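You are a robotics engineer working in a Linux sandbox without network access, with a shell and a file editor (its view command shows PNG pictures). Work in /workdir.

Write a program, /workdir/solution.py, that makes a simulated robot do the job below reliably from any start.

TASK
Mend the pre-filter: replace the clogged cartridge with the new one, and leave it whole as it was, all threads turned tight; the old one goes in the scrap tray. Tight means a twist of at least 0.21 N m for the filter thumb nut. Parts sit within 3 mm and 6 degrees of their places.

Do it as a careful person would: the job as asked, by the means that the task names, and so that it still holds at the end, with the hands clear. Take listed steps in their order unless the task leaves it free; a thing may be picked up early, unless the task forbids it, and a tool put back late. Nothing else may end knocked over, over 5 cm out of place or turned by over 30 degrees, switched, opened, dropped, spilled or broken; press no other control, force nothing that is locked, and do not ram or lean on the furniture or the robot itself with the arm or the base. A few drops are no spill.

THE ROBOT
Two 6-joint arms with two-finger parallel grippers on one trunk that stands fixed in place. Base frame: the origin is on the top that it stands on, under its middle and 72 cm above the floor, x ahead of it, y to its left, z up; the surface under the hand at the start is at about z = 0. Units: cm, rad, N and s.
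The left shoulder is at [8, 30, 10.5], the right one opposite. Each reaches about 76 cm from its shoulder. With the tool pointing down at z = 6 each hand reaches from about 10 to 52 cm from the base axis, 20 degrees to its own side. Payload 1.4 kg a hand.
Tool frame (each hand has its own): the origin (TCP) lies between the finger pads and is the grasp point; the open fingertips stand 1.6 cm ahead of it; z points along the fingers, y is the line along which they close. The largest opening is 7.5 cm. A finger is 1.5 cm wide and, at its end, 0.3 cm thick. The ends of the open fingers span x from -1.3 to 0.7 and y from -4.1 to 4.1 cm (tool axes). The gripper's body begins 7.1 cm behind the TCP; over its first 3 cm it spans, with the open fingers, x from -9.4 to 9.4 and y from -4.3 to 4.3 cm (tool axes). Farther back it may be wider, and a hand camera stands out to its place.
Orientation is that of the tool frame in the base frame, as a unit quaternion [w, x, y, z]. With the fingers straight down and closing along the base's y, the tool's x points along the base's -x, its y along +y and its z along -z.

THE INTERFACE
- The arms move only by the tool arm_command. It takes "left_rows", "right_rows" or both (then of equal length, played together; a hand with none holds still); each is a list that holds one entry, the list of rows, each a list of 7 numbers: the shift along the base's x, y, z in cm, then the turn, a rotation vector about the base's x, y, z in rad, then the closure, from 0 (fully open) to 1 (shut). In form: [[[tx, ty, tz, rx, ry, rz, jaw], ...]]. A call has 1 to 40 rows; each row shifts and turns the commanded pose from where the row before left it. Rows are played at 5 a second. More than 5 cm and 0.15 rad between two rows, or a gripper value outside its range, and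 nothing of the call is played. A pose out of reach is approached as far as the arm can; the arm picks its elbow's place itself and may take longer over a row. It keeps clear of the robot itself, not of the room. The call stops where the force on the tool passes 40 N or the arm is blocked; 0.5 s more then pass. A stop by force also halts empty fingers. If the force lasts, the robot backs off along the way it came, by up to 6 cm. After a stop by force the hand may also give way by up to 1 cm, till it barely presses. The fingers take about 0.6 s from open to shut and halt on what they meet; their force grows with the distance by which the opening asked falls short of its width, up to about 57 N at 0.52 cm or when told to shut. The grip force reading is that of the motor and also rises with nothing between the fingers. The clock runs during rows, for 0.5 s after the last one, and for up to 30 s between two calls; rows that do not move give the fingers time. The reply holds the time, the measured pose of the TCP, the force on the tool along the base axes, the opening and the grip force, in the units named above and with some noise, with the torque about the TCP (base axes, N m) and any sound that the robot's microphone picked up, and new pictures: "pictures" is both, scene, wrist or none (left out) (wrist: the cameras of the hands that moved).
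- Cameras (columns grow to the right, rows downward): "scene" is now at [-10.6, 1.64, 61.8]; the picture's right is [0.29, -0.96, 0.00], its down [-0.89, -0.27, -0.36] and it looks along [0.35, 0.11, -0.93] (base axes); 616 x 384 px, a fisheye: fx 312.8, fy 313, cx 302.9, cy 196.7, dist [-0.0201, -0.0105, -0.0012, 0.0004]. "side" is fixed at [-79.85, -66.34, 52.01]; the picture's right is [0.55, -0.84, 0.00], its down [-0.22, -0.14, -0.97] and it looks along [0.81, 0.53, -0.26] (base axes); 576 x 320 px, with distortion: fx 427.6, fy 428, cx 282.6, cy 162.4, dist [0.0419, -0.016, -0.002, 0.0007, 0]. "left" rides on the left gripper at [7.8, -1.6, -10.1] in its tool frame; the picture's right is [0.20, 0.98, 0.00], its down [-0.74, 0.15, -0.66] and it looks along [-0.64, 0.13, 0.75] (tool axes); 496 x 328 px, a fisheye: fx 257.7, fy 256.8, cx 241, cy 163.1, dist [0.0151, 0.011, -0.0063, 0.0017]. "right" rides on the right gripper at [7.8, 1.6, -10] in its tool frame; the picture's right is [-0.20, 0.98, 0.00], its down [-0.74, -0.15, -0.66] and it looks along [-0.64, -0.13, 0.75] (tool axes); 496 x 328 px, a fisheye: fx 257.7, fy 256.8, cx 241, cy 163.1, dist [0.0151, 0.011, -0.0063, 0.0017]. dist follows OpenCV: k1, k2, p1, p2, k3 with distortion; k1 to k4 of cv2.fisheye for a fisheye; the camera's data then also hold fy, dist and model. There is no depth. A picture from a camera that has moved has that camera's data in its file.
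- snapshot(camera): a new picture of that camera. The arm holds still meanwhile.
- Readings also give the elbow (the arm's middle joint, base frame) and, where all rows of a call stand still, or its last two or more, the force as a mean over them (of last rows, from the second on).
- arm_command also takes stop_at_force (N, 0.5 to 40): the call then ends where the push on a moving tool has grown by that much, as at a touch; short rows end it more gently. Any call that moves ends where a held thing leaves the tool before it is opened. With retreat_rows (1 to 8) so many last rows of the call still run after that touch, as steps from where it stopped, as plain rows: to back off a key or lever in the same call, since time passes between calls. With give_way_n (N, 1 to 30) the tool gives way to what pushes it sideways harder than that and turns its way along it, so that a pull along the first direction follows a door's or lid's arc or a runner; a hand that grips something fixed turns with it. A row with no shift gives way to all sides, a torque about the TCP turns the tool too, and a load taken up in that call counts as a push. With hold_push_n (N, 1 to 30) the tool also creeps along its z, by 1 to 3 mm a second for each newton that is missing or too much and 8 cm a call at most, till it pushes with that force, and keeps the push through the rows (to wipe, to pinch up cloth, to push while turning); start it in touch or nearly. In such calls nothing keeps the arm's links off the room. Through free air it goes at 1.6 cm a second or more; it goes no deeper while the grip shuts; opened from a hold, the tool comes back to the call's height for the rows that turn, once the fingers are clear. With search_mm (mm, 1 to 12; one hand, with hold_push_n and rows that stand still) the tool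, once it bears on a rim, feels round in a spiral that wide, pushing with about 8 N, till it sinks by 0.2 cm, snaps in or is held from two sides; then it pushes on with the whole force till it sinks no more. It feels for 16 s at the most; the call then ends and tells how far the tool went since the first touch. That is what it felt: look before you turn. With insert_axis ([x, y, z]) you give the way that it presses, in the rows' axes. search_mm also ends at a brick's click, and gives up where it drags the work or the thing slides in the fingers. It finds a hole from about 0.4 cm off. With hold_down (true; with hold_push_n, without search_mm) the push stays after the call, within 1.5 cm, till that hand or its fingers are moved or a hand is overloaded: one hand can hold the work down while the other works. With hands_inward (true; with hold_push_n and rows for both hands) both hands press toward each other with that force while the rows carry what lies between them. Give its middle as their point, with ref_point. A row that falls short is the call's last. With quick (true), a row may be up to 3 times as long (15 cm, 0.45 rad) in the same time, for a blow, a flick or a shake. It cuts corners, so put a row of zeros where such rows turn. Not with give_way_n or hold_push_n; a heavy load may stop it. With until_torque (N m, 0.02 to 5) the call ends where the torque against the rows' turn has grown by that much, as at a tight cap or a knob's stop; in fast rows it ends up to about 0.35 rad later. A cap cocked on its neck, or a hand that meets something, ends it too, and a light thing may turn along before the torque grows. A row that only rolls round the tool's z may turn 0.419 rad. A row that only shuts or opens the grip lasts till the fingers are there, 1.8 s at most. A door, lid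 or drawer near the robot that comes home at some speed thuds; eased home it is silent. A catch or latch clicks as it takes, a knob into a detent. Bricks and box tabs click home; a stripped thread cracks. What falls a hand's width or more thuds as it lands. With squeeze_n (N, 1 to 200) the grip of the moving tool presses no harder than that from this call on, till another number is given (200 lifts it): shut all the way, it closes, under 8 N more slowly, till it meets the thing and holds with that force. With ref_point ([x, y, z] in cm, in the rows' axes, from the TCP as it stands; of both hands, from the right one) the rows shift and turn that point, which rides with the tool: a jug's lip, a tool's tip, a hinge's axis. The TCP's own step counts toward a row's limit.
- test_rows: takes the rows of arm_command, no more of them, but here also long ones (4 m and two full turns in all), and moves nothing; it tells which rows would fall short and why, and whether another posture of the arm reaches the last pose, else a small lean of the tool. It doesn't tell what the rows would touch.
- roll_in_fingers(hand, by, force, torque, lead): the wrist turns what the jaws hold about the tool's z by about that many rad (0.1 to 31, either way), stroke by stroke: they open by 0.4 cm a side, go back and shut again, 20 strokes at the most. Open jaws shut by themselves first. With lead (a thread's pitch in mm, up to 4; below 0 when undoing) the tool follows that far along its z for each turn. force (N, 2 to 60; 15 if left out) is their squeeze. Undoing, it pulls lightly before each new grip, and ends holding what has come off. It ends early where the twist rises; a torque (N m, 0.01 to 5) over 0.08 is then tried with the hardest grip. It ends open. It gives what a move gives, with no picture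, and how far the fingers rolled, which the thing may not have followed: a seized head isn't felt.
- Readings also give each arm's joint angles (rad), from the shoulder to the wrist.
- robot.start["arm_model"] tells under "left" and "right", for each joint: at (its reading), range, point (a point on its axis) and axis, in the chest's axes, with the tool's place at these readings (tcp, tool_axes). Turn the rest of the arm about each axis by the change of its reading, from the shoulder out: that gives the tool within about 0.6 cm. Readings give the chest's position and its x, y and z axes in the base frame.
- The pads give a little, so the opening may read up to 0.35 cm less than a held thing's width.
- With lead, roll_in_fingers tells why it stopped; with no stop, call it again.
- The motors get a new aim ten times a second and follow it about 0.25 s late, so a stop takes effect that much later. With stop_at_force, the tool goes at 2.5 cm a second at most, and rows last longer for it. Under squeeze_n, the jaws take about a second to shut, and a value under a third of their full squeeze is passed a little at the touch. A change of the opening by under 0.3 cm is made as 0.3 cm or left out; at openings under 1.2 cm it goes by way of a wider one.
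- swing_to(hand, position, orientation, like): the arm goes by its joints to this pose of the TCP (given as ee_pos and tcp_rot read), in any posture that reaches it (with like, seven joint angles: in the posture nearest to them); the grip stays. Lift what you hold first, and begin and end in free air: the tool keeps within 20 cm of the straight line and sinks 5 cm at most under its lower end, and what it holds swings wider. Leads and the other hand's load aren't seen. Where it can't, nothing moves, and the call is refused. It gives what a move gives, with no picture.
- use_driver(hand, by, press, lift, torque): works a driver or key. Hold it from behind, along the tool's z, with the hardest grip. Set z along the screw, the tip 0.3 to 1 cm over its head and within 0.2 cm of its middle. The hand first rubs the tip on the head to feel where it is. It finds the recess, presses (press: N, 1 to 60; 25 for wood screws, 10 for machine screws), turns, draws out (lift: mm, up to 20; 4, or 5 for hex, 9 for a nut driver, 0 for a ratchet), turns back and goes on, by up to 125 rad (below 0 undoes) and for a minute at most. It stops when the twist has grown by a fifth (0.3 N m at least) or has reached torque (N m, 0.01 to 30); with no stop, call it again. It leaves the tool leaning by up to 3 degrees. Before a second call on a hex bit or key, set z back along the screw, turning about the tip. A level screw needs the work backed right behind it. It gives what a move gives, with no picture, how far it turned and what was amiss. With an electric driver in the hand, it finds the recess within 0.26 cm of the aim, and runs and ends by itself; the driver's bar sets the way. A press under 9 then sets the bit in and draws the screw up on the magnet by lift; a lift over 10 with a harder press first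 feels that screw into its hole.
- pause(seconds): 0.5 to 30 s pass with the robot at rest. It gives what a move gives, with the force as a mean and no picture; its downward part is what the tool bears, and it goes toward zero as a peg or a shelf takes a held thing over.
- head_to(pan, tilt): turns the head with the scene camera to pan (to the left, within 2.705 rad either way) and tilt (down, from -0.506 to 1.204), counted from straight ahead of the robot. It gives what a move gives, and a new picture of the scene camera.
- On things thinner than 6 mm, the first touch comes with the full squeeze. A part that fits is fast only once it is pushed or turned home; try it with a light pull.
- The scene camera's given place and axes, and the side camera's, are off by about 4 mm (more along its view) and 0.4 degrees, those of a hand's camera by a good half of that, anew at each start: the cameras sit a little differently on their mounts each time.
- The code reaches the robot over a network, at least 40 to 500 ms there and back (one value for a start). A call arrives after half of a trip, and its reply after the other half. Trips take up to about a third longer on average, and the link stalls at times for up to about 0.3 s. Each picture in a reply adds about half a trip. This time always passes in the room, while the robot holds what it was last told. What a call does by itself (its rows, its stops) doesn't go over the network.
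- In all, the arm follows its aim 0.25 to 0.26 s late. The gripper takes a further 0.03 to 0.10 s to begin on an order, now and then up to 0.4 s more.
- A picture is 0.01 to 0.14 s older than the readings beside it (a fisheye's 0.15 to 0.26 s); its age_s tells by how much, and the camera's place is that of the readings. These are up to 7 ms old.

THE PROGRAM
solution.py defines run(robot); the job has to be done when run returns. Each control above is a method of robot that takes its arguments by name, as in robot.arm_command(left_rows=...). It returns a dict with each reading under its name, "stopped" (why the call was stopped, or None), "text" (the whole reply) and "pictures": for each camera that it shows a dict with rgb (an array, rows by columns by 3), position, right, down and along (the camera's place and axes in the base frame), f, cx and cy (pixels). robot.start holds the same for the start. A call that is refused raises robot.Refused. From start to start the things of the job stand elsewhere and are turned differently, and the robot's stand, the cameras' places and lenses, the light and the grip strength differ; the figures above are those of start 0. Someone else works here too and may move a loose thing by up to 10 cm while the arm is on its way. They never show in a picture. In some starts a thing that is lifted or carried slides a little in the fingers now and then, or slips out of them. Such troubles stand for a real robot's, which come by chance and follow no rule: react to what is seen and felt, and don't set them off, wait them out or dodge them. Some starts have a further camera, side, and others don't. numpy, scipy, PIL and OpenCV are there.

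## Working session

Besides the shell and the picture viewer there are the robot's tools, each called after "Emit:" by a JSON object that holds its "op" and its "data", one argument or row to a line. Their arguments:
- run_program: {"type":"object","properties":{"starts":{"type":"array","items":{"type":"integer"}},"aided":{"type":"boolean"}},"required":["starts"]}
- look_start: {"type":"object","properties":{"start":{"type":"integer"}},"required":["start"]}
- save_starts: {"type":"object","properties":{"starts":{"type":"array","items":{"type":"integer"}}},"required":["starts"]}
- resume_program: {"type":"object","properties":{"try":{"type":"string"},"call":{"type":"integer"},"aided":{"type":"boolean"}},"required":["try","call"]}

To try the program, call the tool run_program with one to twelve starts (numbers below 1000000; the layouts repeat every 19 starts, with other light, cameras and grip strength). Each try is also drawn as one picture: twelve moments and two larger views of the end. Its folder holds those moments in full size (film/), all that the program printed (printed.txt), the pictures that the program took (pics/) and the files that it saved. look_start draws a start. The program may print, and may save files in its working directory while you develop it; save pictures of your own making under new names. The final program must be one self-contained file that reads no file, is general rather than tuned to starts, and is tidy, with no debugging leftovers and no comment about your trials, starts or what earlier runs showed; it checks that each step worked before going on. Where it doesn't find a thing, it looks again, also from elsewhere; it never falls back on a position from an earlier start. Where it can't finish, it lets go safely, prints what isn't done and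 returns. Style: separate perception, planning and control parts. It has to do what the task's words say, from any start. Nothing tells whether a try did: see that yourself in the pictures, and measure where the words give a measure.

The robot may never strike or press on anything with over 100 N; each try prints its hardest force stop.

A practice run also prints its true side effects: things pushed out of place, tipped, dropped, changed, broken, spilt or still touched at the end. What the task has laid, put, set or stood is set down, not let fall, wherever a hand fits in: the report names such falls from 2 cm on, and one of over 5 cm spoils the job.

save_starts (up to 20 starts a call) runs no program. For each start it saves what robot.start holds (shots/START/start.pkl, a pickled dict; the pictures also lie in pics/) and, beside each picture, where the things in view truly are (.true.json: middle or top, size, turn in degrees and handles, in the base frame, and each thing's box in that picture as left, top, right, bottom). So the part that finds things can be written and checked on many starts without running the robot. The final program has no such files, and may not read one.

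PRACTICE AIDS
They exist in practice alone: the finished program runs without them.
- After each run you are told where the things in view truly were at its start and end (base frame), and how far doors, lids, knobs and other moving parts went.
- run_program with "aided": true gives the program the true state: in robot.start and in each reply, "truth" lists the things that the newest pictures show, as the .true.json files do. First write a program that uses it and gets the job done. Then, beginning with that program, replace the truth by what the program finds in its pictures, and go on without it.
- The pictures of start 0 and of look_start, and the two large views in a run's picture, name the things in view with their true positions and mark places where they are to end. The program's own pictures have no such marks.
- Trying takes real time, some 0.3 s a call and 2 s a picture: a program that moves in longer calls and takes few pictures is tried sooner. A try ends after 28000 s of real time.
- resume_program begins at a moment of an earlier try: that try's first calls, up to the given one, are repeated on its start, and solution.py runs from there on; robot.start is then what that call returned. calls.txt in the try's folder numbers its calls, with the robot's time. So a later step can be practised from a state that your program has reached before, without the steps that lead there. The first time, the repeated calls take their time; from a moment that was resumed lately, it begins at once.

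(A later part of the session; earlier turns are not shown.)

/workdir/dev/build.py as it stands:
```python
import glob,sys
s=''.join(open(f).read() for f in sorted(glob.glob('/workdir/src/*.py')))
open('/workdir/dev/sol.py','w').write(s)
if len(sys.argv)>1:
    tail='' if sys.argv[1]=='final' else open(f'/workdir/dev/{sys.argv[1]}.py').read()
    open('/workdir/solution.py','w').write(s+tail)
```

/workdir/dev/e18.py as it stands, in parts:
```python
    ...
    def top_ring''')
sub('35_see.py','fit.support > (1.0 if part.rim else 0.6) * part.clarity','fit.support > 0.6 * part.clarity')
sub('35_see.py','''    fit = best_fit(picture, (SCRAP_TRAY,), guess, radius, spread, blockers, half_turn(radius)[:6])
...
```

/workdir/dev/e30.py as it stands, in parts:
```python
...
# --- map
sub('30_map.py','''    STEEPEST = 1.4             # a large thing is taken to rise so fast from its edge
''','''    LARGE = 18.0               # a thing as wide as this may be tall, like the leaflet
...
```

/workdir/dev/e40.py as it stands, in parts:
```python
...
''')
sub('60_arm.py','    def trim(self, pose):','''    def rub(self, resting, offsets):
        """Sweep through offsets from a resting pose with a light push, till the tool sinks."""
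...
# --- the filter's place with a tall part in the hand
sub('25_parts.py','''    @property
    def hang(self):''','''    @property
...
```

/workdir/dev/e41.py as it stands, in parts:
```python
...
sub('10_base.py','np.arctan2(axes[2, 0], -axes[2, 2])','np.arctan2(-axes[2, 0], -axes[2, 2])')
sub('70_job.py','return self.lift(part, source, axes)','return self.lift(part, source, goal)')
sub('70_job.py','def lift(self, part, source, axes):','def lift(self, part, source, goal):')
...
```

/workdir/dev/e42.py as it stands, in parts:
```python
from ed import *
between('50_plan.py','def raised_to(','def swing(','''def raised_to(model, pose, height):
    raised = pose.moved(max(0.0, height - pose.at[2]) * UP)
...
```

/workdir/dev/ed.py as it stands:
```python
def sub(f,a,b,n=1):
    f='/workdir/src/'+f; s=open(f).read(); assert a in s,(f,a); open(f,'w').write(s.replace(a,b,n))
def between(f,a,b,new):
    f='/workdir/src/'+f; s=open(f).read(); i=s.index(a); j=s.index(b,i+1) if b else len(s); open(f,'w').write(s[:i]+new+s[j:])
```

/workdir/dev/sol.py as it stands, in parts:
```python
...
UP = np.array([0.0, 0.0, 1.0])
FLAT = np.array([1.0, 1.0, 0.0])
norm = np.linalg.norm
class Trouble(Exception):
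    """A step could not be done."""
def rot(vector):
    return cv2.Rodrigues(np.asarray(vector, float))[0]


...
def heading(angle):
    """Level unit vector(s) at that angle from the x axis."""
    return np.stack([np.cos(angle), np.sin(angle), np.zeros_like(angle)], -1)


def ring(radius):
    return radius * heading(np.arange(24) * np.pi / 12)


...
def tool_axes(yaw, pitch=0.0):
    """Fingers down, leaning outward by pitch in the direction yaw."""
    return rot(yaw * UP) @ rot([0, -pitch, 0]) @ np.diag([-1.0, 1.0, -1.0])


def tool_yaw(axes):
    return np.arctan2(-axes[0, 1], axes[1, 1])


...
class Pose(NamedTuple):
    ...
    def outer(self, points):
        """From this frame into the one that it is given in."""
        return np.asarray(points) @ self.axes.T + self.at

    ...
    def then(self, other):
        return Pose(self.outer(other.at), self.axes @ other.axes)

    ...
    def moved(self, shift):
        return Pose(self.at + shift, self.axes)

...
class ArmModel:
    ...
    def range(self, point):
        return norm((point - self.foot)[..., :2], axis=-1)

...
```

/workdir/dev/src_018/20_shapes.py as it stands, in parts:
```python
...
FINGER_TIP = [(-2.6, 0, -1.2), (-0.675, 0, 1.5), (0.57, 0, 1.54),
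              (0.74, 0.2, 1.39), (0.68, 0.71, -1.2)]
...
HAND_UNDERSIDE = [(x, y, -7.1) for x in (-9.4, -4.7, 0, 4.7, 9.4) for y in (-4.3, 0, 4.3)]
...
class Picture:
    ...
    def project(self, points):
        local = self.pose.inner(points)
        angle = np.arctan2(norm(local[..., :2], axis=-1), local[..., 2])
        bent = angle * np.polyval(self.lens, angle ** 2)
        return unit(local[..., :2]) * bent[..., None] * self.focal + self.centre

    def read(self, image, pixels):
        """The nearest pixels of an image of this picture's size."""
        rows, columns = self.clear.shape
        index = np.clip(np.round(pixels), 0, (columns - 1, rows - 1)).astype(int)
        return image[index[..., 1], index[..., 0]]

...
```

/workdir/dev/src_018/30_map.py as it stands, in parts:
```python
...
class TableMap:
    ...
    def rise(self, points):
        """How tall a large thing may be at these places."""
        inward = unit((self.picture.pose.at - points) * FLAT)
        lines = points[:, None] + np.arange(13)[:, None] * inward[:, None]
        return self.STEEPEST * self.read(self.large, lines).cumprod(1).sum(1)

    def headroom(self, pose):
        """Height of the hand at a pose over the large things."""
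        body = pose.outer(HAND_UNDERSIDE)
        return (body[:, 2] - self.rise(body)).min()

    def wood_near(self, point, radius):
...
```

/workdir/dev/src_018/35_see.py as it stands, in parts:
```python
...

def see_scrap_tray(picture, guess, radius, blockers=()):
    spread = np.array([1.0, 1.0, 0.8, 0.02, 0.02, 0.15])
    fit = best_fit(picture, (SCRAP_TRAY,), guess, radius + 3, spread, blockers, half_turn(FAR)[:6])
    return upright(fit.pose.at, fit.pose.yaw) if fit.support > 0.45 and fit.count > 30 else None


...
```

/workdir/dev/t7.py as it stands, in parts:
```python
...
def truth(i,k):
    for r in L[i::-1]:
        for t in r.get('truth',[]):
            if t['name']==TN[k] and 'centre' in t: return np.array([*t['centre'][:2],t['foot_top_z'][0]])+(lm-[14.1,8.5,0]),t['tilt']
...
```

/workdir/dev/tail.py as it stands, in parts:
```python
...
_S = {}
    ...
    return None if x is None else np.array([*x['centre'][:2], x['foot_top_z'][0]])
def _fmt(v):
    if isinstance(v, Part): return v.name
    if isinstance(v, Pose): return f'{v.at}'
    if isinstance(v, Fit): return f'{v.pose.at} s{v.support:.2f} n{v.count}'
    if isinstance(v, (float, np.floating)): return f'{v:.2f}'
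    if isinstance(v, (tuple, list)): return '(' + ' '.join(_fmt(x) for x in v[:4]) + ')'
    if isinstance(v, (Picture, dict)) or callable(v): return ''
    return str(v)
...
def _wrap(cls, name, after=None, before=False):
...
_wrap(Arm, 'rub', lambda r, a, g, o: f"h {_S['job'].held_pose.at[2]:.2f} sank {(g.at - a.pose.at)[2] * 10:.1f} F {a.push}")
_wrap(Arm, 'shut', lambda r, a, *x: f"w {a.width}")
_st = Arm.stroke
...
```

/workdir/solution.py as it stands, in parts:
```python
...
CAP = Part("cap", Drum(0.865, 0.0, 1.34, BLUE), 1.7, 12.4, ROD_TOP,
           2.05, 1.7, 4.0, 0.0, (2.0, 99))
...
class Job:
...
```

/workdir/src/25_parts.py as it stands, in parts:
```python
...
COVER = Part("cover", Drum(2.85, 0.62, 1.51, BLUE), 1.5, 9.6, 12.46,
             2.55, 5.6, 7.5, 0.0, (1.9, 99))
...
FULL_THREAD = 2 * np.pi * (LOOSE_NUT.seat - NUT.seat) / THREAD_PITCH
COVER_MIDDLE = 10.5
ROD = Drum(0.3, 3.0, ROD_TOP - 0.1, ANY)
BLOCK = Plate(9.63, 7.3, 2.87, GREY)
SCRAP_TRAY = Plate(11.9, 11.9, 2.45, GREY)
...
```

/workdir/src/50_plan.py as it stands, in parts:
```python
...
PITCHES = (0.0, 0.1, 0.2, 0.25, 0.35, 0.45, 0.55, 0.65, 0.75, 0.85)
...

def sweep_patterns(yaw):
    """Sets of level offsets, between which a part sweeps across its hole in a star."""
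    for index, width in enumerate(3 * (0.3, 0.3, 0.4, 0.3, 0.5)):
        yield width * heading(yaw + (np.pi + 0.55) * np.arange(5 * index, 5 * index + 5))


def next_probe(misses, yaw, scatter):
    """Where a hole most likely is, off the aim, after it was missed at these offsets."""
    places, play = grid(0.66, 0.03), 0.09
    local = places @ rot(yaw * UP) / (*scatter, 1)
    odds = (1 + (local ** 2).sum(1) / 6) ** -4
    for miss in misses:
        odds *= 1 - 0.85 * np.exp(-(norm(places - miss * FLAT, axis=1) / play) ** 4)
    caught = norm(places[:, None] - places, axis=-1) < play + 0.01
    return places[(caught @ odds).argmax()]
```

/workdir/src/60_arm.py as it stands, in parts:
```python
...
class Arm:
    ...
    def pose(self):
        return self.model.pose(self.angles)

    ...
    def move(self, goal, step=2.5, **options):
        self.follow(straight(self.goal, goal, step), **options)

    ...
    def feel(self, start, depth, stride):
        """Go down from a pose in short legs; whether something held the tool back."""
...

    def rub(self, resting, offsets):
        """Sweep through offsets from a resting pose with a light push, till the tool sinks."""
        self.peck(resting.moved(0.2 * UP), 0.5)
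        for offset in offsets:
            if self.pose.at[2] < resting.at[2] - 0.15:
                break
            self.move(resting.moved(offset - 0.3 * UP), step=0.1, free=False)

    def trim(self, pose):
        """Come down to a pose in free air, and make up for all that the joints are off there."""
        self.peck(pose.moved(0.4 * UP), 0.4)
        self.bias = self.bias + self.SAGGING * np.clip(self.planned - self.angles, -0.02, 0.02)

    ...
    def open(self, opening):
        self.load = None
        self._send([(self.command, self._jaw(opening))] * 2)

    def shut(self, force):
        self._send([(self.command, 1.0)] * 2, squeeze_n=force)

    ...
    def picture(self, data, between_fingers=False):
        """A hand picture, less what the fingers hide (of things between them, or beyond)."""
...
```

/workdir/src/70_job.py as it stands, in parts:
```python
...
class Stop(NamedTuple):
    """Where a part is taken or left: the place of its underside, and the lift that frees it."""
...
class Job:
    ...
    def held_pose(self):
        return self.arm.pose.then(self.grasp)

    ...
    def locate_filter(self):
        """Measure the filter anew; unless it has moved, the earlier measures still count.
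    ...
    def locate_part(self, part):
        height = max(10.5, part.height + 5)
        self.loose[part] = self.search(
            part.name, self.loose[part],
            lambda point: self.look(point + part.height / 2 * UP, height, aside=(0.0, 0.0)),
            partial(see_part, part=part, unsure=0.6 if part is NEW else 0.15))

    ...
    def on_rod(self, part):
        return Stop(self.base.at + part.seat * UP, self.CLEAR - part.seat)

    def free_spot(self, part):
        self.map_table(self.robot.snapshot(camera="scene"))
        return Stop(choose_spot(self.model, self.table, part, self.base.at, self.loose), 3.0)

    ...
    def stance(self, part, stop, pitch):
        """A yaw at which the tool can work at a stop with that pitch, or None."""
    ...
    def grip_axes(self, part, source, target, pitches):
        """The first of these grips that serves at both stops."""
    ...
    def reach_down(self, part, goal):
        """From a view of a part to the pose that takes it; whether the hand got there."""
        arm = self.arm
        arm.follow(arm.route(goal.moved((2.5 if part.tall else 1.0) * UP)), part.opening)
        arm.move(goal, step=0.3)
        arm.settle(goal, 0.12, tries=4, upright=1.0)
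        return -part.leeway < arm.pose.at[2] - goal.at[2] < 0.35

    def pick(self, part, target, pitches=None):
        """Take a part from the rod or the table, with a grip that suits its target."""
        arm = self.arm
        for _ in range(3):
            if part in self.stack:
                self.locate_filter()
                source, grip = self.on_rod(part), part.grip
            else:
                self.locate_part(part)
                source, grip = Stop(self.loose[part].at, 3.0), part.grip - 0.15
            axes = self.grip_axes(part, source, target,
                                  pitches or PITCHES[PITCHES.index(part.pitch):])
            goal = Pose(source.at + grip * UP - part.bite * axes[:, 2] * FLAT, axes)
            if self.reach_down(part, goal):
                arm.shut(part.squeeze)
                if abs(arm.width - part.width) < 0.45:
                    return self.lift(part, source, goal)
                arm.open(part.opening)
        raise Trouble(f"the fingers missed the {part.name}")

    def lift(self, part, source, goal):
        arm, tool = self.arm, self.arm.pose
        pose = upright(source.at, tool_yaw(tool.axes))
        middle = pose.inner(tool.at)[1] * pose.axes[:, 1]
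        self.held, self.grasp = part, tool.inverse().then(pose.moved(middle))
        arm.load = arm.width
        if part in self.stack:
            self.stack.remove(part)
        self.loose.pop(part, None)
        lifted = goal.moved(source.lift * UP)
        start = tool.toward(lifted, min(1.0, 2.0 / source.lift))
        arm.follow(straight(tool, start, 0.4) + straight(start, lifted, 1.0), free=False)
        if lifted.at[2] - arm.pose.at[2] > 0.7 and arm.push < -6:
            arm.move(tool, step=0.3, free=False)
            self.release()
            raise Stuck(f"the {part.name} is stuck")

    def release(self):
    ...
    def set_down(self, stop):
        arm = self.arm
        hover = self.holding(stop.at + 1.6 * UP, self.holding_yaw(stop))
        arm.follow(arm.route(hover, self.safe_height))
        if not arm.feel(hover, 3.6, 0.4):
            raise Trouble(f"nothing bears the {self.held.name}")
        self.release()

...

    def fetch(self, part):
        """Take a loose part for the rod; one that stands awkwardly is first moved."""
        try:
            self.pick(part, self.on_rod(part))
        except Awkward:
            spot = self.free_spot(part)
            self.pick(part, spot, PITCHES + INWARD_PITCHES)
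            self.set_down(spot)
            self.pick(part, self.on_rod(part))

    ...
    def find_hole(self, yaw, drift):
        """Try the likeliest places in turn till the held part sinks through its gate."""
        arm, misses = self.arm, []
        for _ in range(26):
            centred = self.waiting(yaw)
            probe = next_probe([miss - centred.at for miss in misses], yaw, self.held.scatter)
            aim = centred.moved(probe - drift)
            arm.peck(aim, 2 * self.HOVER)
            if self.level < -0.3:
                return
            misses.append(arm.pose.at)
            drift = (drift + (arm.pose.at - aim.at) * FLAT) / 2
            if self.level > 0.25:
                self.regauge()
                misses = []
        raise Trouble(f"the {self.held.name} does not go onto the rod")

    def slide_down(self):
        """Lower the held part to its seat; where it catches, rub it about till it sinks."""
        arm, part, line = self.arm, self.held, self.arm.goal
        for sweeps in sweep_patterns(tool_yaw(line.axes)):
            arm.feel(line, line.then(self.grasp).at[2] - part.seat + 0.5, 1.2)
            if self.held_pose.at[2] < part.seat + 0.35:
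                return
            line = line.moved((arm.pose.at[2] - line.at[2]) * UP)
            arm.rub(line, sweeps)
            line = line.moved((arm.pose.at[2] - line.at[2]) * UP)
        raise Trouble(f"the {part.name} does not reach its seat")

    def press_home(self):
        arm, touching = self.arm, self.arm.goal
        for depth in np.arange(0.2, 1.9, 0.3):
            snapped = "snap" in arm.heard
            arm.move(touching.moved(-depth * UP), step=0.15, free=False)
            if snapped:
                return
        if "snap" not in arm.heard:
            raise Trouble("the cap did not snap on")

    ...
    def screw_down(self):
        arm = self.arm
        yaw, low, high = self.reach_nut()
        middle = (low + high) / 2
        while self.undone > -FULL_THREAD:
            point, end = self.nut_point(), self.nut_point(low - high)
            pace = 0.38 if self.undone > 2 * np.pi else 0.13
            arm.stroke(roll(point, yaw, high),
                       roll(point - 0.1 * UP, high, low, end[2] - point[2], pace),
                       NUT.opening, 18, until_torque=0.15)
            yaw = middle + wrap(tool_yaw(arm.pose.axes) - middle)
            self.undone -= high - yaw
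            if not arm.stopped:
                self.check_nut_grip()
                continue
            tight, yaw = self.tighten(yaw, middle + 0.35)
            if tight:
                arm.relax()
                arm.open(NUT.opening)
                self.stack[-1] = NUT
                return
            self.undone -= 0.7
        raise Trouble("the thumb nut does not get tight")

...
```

```bash
cd /workdir/dev; cp -r ../src src_024; cat > e43.py <<'EOF'
from ed import *
# --- perception
sub('35_see.py','def see_scrap_tray(','''def shows_spigot(picture, pose):
    """Whether the cover has rings on top, as it does when it lies upside down."""
    points = pose.outer(np.arange(1.2, 2.55, 0.05)[:, None, None] * ring(1.0) + COVER.height * UP)
    shade = np.log(picture.read(picture.rgb, picture.project(points)).sum(-1) + 1e-3)
    shade = ndimage.uniform_filter1d(shade, 3, axis=0)
    return np.median(np.abs(shade[6:] - 2 * shade[3:-3] + shade[:-6]).max(0)) > 0.25


def see_scrap_tray(''')
sub('30_map.py','''        """Height of the hand at a pose over the large things."""
        body = pose.outer(HAND_UNDERSIDE)
        return (body[:, 2] - self.rise(body)).min()
''','''        """Height of the hand at a pose over the large things and the trays."""
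        body = pose.outer(HAND_UNDERSIDE)
        low = SCRAP_TRAY.top * ~self.read(self.wood, body)
        return (body[:, 2] - np.maximum(self.rise(body), low)).min()
''')
sub('25_parts.py','COVER_MIDDLE = 10.5\n','''COVER_MIDDLE = 10.5
COVER_ON_EDGE = Pose(np.array([-2.85, 0.0, 0.45]), rot([0, 1.54, 0]))    # in the upturned cover
''')
# --- rubbing and easing
between('60_arm.py','    def rub(self','    def trim(self','''    def rub(self, resting, offsets):
        """Lift off a resting pose to an offset, and sweep on with a light push till it sinks."""
        self.move(resting.moved(offsets[0] + 0.2 * UP), step=0.3, free=False)
        for offset in offsets[1:]:
            self.move(resting.moved(offset - 0.3 * UP), step=0.1, free=False)
            if self.pose.at[2] < resting.at[2] - 0.15:
                break

''')
between('50_plan.py','def sweep_patterns(','def next_probe(','''def sweep_patterns(yaw):
    """Lists of level offsets for a caught part: single ones, and stars across its hole."""
    for index, width in enumerate(2 * (0.3, 0.3, 0.5, 0.4, 0.3)):
        angle = yaw + 1.2 * index
        yield [width * heading(angle)]
        yield 0.3 * heading(angle + (np.pi + 0.55) * np.arange(5))
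        yield [-width * heading(angle)]


''')
between('70_job.py','    def slide_down(self):','    def press_home(self):','''    def slide_down(self):
        """Lower the held part to its seat; where it catches, work it about till it sinks."""
        arm, part, line = self.arm, self.held, self.arm.goal
        for offsets in sweep_patterns(tool_yaw(line.axes)):
            arm.feel(arm.goal, arm.goal.then(self.grasp).at[2] - part.seat + 0.5, 1.2)
            if self.held_pose.at[2] < part.seat + 0.35:
                return
            arm.rub(line.moved((arm.pose.at[2] - line.at[2]) * UP), offsets)
        raise Trouble(f"the {part.name} does not reach its seat")

''')
# --- a deflected probe counts where it was meant, too
sub('70_job.py','''            misses.append(arm.pose.at)
''','''            misses.append(arm.pose.at)
            if norm((arm.pose.at - centred.at - probe) * FLAT) > 0.15:
                misses.append(centred.at + probe)
''')
# --- take and turn over
between('70_job.py','    def pick(self','    def lift(self','''    def pick(self, part, target, pitches=None):
        """Take a part from the rod or the table, with a grip that suits its target."""
        for _ in range(3):
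            if part in self.stack:
                self.locate_filter()
                source, grip = self.on_rod(part), part.grip
            else:
                self.locate_part(part)
                source, grip = Stop(self.loose[part].at, 3.0), part.grip - 0.15
            axes = self.grip_axes(part, source, target,
                                  pitches or PITCHES[PITCHES.index(part.pitch):])
            goal = Pose(source.at + grip * UP - part.bite * axes[:, 2] * FLAT, axes)
            if self.take(part, source, goal):
                return
        raise Trouble(f"the fingers missed the {part.name}")

    def take(self, part, source, goal):
        """Shut the fingers at a pose and lift the part; whether they got it."""
        if not self.reach_down(part, goal):
            return False
        self.arm.shut(part.squeeze)
        if abs(self.arm.width - part.width) > 0.45:
            self.arm.open(part.opening)
            return False
        self.lift(part, source, goal)
        return True

''')
sub('70_job.py','''    def fetch(self, part):
        """Take a loose part for the rod; one that stands awkwardly is first moved."""
        try:
''','''    def right_cover(self):
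        """See that the cover lies right side up, which it may not after a fall."""
        for _ in range(4):
            self.locate_part(COVER)
            if not shows_spigot(self.arm.picture(self.arm.data), self.loose[COVER]):
                return
            self.loose[COVER] = Pose(self.loose[COVER].at * FLAT - COVER.drum.bottom * UP)
            self.locate_part(COVER)
            self.turn_over()
        raise Trouble("the cover stays upside down")

    def turn_over(self):
        """Stand the upturned cover on its edge, take it anew from above and tip it on."""
        arm, lying, spot = self.arm, Stop(self.loose[COVER].at * FLAT, 3.0), self.free_spot(COVER)
        yaw = self.stance(COVER, lying, -0.7)
        if yaw is None:
            raise Trouble("the hand cannot lean over the cover")
        axes = tool_axes(yaw, -0.7)
        if not self.take(COVER, lying, Pose(lying.at + 0.15 * UP - axes @ FINGER_TIP[1], axes)):
            return
        self.grasp = self.grasp.then(COVER_ON_EDGE)
        self.set_down(spot)
        standing, yaw = Stop(self.loose[COVER].at, 0.7), tool_yaw(arm.pose.axes)
        if self.take(COVER, standing, Pose(standing.at + 3.3 * UP, tool_axes(yaw))):
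            tipped = Pose(arm.goal.at, tool_axes(yaw, 0.65))
            arm.move(tipped)
            arm.feel(tipped, 2.0, 0.4)
            self.release()

    def fetch(self, part):
        """Take a loose part for the rod; one that stands awkwardly is first moved."""
        if part is COVER:
            self.right_cover()
        try:
''')
# --- bounded tightening
sub('70_job.py','''        middle = (low + high) / 2
        while self.undone > -FULL_THREAD:
''','''        middle, slack_tries = (low + high) / 2, 0
        while self.undone > -FULL_THREAD and slack_tries < 4:
''')
sub('70_job.py','''            self.undone -= 0.7
''','''            self.undone, slack_tries = self.undone - 0.7, slack_tries + 1
''')
t=open('tail.py').read()
t=t.replace("def _fmt(v):\n","def _fmt(v):\n    if isinstance(v, np.ndarray) and v.ndim > 1: return f'[{len(v)}]'\n")
t=t.replace("_wrap(Arm, 'shut',","_wrap(Job, 'turn_over', before=True)\n_wrap(None, 'shows_spigot', lambda r, *a: '')\n_wrap(Arm, 'shut',")
open('tail.py','w').write(t)
EOF
python e43.py; grep -n "class Drum" -A12 ../src/20_shapes.py; grep -n "class Plate" -A8 ../src/20_shapes.py; grep -c "tighten" ../runs/01[678]_start*/printed.txt | awk -F: '{print $2}' | sort | uniq -c
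```

```text
49:class Drum:
50-    """A cylinder round the z axis."""
51-    radius: float
52-    bottom: float
53-    top: float
54-    cue: tuple = None          # None: it only hides other edges
55-    lid: bool = False          # its top differs in colour from its side
56-    solid: bool = True
57-
58-    def raised(self, height):
59-        return replace(self, bottom=self.bottom + height, top=self.top + height)
60-
61-    def edges(self, eye):
111:class Plate:
112-    """A level rectangle."""
113-    length: float
114-    width: float
115-    top: float
116-    cue: tuple
117-
118-    def raised(self, height):
119-        return replace(self, top=self.top + height)
     33 1
      2 2
```

```bash
cd /workdir/dev; cat > exp6.py <<'EOF'

def _steps(j):
    yield "a", j.survey
    yield "b", j.calibrate
    yield "c", partial(j.stow, CAP)
    yield "d", j.take_off_nut
    yield "e", partial(j.stow, COVER)
    def tilt():
        t = _S['R'].truth.get('filter cover'); return t and (t['tilt'], t['centre'])
    def upset():
        global COVER_ON_EDGE
        j.locate_part(COVER); keep = COVER_ON_EDGE
        COVER_ON_EDGE = keep.moved(0.6 * UP)
        try: j.turn_over()
        finally: COVER_ON_EDGE = keep
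        j.locate_part(COVER)
        print('>> upset', tilt(), shows_spigot(j.arm.picture(j.arm.data), j.loose[COVER]), 't', _S['R'].t)
    def right():
        j.right_cover(); print('>> righted', tilt(), 't', _S['R'].t)
    for _ in range(2):
        yield "upset", upset
        yield "right", right
    yield "f", partial(j.mount, COVER)
Job.steps = _steps
EOF
cat tail.py exp6.py > exp6t.py; python build.py exp6t; python -c "
import ast;ast.parse(open('/workdir/solution.py').read())"
```

```text
(no output)
```

Emit:
{"op": "run_program", "data": {
  "starts": [45,40,48,39],
  "aided": true
}}

```text
start 45: the program ran to its end; ended at 430 s after 229 calls; force stops 0; side effects: none; picture: runs/025_start45/film.png
truly, at the start (base frame, cm): water filter base middle [18.2, -4.3, 6.6], turned -136.0 degrees; new cartridge middle [16.5, 19.3, 3.5], turned -82.0 degrees; filter barrel middle [18.2, -4.3, 6.6], turned -136.0 degrees; filter cover middle [18.2, -4.3, 10.3], turned -136.0 degrees; filter thumb nut middle [18.2, -4.3, 11.7], turned -136.0 degrees; rod cap middle [18.2, -4.3, 13.3], turned -136.0 degrees; clogged cartridge middle [18.2, -4.3, 6.0], turned -136.0 degrees; scrap tray top [21.7, -24.3, 0.4], turned -85.0 degrees; scrap tray middle [21.7, -24.3, 1.3], turned -85.0 degrees; water filter leaflet middle [42.1, -5.6, 13.3], turned -94.0 degrees; blue cartridge tray middle [16.5, 19.3, 1.1], turned -82.0 degrees; rechargeable battery middle [64.2, 15.5, 31.5], turned 90.0 degrees; flat batteries drawer middle [67.7, 13.8, 30.4], slid to 0.0 (shut 0.0, open 9.0); coat buttons drawer middle [67.7, 13.8, 37.0], slid to 0.0 (shut 0.0, open 9.0); spare pegs drawer middle [67.7, 4.6, 30.4], slid to 0.0 (shut 0.0, open 9.0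); odds and ends drawer middle [67.7, -13.8, 30.4], slid to 0.0 (shut 0.0, open 9.0)
truly, at the end (base frame, cm): water filter base middle [18.2, -4.3, 6.6], turned -136.0 degrees; new cartridge middle [16.5, 19.3, 3.5], turned -82.0 degrees; filter barrel middle [18.2, -4.3, 6.6], turned -136.0 degrees; filter cover middle [18.1, -4.3, 10.4], turned 179.0 degrees; filter thumb nut middle [26.9, -45.7, 0.6], turned -168.0 degrees; rod cap middle [30.3, -36.1, 0.9], turned 145.0 degrees; clogged cartridge middle [18.2, -4.3, 6.0], turned -136.0 degrees; scrap tray top [21.7, -24.3, 0.4], turned -85.0 degrees; scrap tray middle [21.7, -24.3, 1.3], turned -85.0 degrees; blue cartridge tray middle [16.5, 19.3, 1.1], turned -82.0 degrees
truly, parts that move: flat batteries drawer slides from 0 (shut) to 90 (open) mm: 0 at the start, 0 to 0 on the way, 0 at the end; coat buttons drawer slides from 0 (shut) to 90 (open) mm: 0 at the start, 0 to 0 on the way, 0 at the end; spare pegs drawer slides from 0 (shut) to 90 (open) mm: 0 at the start, 0 to 0 on the way, 0 at the end; odds and ends drawer slides from 0 (shut) to 90 (open) mm: 0 at the start, 0 to 0 on the way, 0 at the end
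>> upset (0, [10.0, -52.9, 0.8]) False t 323.2
>> righted (0, [10.0, -52.9, 0.8]) t 327.7
>> upset (0, [10.0, -52.9, 0.8]) False t 352.5
>> righted (0, [10.0, -52.9, 0.8]) t 357.0
The filter is whole and tight, with the new cartridge in it.

start 40: the program ran to its end; ended at 423 s after 232 calls; force stops 0; side effects: none; picture: runs/025_start40/film.png
truly, at the start (base frame, cm): water filter base middle [17.2, 9.6, 6.6], turned -61.0 degrees; new cartridge middle [20.5, 30.0, 3.5], turned -90.0 degrees; cartridge seal middle [17.2, 9.6, 9.6], turned -61.0 degrees; filter barrel middle [17.2, 9.6, 6.6], turned -61.0 degrees; filter cover middle [17.2, 9.6, 10.3], turned -61.0 degrees; filter thumb nut middle [17.2, 9.6, 11.7], turned -61.0 degrees; rod cap middle [17.2, 9.6, 13.3], turned -61.0 degrees; clogged cartridge middle [17.2, 9.6, 6.0], turned -61.0 degrees; scrap tray top [20.5, -20.0, 0.4], turned -90.0 degrees; blue cartridge tray middle [20.5, 30.0, 1.1], turned -90.0 degrees; scrap tray middle [20.5, -20.0, 1.3], turned -90.0 degrees; water filter leaflet middle [47.5, 0.4, 13.3], turned -85.0 degrees; rechargeable battery middle [64.2, 20.5, 31.5], turned 90.0 degrees; flat batteries drawer middle [67.7, 18.8, 30.4], slid to 0.0 (shut 0.0, open 9.0); spare pegs drawer middle [67.7, 9.6, 30.4], slid to 0.0 (shut 0.0, open 9.0); odds and ends drawer middle [67.7, -8.8, 30.4], slid to 0.0 (shut 0.0, open 9.0)
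truly, at the end (base frame, cm): water filter base middle [17.2, 9.6, 6.6], turned -61.0 degrees; new cartridge middle [20.5, 30.0, 3.5], turned -90.0 degrees; cartridge seal middle [17.2, 9.6, 9.6], turned -61.0 degrees; filter barrel middle [17.2, 9.6, 6.6], turned -61.0 degrees; filter cover middle [17.2, 9.6, 10.4], turned -62.0 degrees; filter thumb nut middle [30.0, 40.3, 0.6], turned 124.0 degrees; rod cap middle [32.9, 28.0, 0.9], turned -3.0 degrees; clogged cartridge middle [17.2, 9.6, 6.0], turned -61.0 degrees; scrap tray top [20.5, -20.0, 0.4], turned -90.0 degrees; blue cartridge tray middle [20.5, 30.0, 1.1], turned -90.0 degrees; scrap tray middle [20.5, -20.0, 1.3], turned -90.0 degrees
truly, parts that move: flat batteries drawer slides from 0 (shut) to 90 (open) mm: 0 at the start, 0 to 0 on the way, 0 at the end; spare pegs drawer slides from 0 (shut) to 90 (open) mm: 0 at the start, 0 to 0 on the way, 0 at the end; odds and ends drawer slides from 0 (shut) to 90 (open) mm: 0 at the start, 0 to 0 on the way, 0 at the end; spare batteries drawer slides from 0 (shut) to 90 (open) mm: 0 at the start, 0 to 0 on the way, 0 at the end
>> upset (0, [24.8, 49.4, 0.8]) False t 315.6
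>> righted (0, [24.8, 49.4, 0.8]) t 320.1
>> upset (0, [24.8, 49.4, 0.8]) False t 344.2
>> righted (0, [24.8, 49.4, 0.8]) t 348.7
The filter is whole and tight, with the new cartridge in it.

start 48: the program ran to its end; ended at 409 s after 214 calls; force stops 0; side effects: none; picture: runs/025_start48/film.png
truly, at the start (base frame, cm): water filter base middle [15.0, 17.7, 6.6], turned -21.0 degrees; new cartridge middle [17.8, 44.0, 3.5], turned -71.0 degrees; filter barrel middle [15.0, 17.7, 6.6], turned -21.0 degrees; filter cover middle [15.0, 17.7, 10.3], turned -21.0 degrees; filter thumb nut middle [15.0, 17.7, 11.7], turned -21.0 degrees; rod cap middle [15.0, 17.7, 13.3], turned -21.0 degrees; clogged cartridge middle [15.0, 17.7, 6.0], turned -21.0 degrees; scrap tray top [20.5, 0.0, 0.4], turned -90.0 degrees; water filter leaflet middle [41.8, 23.3, 13.3], turned -81.0 degrees; blue cartridge tray middle [17.8, 44.0, 1.1], turned -71.0 degrees; scrap tray middle [20.5, 0.0, 1.3], turned -90.0 degrees; white linen tray middle [49.5, -14.0, -18.2], turned -90.0 degrees; massager frame middle [22.5, -14.0, -16.2], turned -90.0 degrees; spare pegs drawer middle [67.7, 29.6, 30.4], slid to 0.0 (shut 0.0, open 9.0); rubber bands drawer middle [67.7, 20.4, 30.4], slid to 0.0 (shut 0.0, open 9.0); flat batteries drawer middle [67.7, 38.8, 30.4], slid to 0.0 (shut 0.0, open 9.0)
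truly, at the end (base frame, cm): water filter base middle [15.0, 17.7, 6.6], turned -21.0 degrees; new cartridge middle [17.8, 44.0, 3.5], turned -71.0 degrees; cartridge seal middle [15.0, 17.8, 9.6], turned -21.0 degrees; filter barrel middle [15.0, 17.7, 6.6], turned -21.0 degrees; filter cover middle [15.0, 17.7, 10.4], turned -20.0 degrees; filter thumb nut middle [11.2, 55.2, 0.6], turned 36.0 degrees; rod cap middle [10.6, 3.7, 0.9], turned -21.0 degrees; clogged cartridge middle [15.0, 17.8, 6.0], turned -21.0 degrees; scrap tray top [20.5, 0.0, 0.4], turned -90.0 degrees; blue cartridge tray middle [17.8, 44.0, 1.1], turned -71.0 degrees; water filter leaflet middle [41.8, 23.3, 13.3], turned -81.0 degrees
truly, parts that move: spare pegs drawer slides from 0 (shut) to 90 (open) mm: 0 at the start, 0 to 0 on the way, 0 at the end; rubber bands drawer slides from 0 (shut) to 90 (open) mm: 0 at the start, 0 to 0 on the way, 0 at the end; flat batteries drawer slides from 0 (shut) to 90 (open) mm: 0 at the start, 0 to 0 on the way, 0 at the end; tap washers drawer slides from 0 (shut) to 90 (open) mm: 0 at the start, 0 to 0 on the way, 0 at the end
>> upset (0, [28.6, 51.3, 0.8]) False t 313.0
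>> righted (0, [28.6, 51.3, 0.8]) t 317.8
>> upset (0, [28.6, 51.3, 0.8]) False t 345.4
>> righted (0, [28.6, 51.3, 0.8]) t 350.1
The filter is whole and tight, with the new cartridge in it.

start 39: the program ran to its end; ended at 410 s after 216 calls; force stops 0; side effects: none; picture: runs/025_start39/film.png
truly, at the start (base frame, cm): water filter base middle [19.3, -18.1, 6.6], turned -123.0 degrees; new cartridge middle [18.0, 4.0, 3.5], turned -109.0 degrees; filter barrel middle [19.3, -18.1, 6.6], turned -123.0 degrees; filter cover middle [19.3, -18.1, 10.3], turned -123.0 degrees; filter thumb nut middle [19.3, -18.1, 11.7], turned -123.0 degrees; rod cap middle [19.3, -18.1, 13.3], turned -123.0 degrees; clogged cartridge middle [19.3, -18.1, 6.0], turned -123.0 degrees; scrap tray top [20.5, -40.0, 0.4], turned -90.0 degrees; water filter leaflet middle [41.0, -20.2, 13.3], turned -93.0 degrees; scrap tray middle [20.5, -40.0, 1.3], turned -90.0 degrees; blue cartridge tray middle [18.0, 4.0, 1.1], turned -109.0 degrees; odds and ends drawer middle [67.7, -28.8, 30.4], slid to 0.0 (shut 0.0, open 9.0); rubber bands drawer middle [67.7, -19.6, 30.4], slid to 0.0 (shut 0.0, open 9.0); rechargeable battery middle [66.3, -30.5, 38.1], turned 90.0 degrees; spare batteries drawer middle [67.7, -28.8, 37.0], slid to 0.0 (shut 0.0, open 9.0)
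truly, at the end (base frame, cm): water filter base middle [19.3, -18.1, 6.6], turned -123.0 degrees; new cartridge middle [18.0, 4.0, 3.5], turned -109.0 degrees; filter barrel middle [19.3, -18.1, 6.6], turned -124.0 degrees; filter cover middle [19.3, -18.1, 10.4], turned -124.0 degrees; filter thumb nut middle [20.9, -53.3, 0.6], turned -140.0 degrees; rod cap middle [10.6, -4.6, 0.9], turned -85.0 degrees; clogged cartridge middle [19.3, -18.1, 6.0], turned -123.0 degrees; scrap tray top [20.5, -40.0, 0.4], turned -90.0 degrees; scrap tray middle [20.5, -40.0, 1.3], turned -90.0 degrees; water filter leaflet middle [41.0, -20.2, 13.3], turned -93.0 degrees
truly, parts that move: odds and ends drawer slides from 0 (shut) to 90 (open) mm: 0 at the start, 0 to 0 on the way, 0 at the end; rubber bands drawer slides from 0 (shut) to 90 (open) mm: 0 at the start, 0 to 0 on the way, 0 at the end; spare batteries drawer slides from 0 (shut) to 90 (open) mm: 0 at the start, 0 to 0 on the way, 0 at the end; hose washers drawer slides from 0 (shut) to 90 (open) mm: 0 at the start, 0 to 0 on the way, 0 at the end
>> upset (0, [10.3, -55.2, 0.8]) False t 316.6
>> righted (0, [10.3, -55.2, 0.8]) t 321.3
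>> upset (0, [10.3, -55.2, 0.8]) False t 345.8
>> righted (0, [10.3, -55.2, 0.8]) t 350.4
The filter is whole and tight, with the new cartridge in it.
```

```bash
cd /workdir; ls; ls runs | tail -20; cat dev/show.sh; cat dev/exp6.py; wc -l src/*.py
```

```text
dev
pics
runs
shots
solution.py
src
start0
tmp
021_start43
022_start45
023_start40
023_start45
024_start43
024_start45
024_start48
024_start51
024_start52
024_start53
024_start54
024_start55
024_start56
024_start57
024_start58
024_start59
025_start39
025_start40
025_start45
025_start48
#!/bin/bash
# show.sh run start from to [width]
f=/workdir/runs/$1_start$2/trace.txt; [ -f $f ] || f=/workdir/runs/$1_start$2/printed.txt
awk -v a=$3 -v b=$4 '{if(match($0,/#[0-9]+/)){n=substr($0,RSTART+1,RLENGTH-1)+0} if(n>=a&&n<=b)print}' $f | sed 's/; the commanded pose.*//; s/^ *//; s/ -> None//' | cut -c1-${5:-170}

def _steps(j):
    yield "a", j.survey
    yield "b", j.calibrate
    yield "c", partial(j.stow, CAP)
    yield "d", j.take_off_nut
    yield "e", partial(j.stow, COVER)
    def tilt():
        t = _S['R'].truth.get('filter cover'); return t and (t['tilt'], t['centre'])
    def upset():
        global COVER_ON_EDGE
        j.locate_part(COVER); keep = COVER_ON_EDGE
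        COVER_ON_EDGE = keep.moved(0.6 * UP)
        try: j.turn_over()
        finally: COVER_ON_EDGE = keep
        j.locate_part(COVER)
        print('>> upset', tilt(), shows_spigot(j.arm.picture(j.arm.data), j.loose[COVER]), 't', _S['R'].t)
    def right():
        j.right_cover(); print('>> righted', tilt(), 't', _S['R'].t)
    for _ in range(2):
        yield "upset", upset
        yield "right", right
    yield "f", partial(j.mount, COVER)
Job.steps = _steps
  129 src/10_base.py
  303 src/20_shapes.py
  102 src/25_parts.py
  145 src/30_map.py
   62 src/35_see.py
  155 src/40_model.py
  214 src/50_plan.py
  258 src/60_arm.py
  636 src/70_job.py
 2004 total
```

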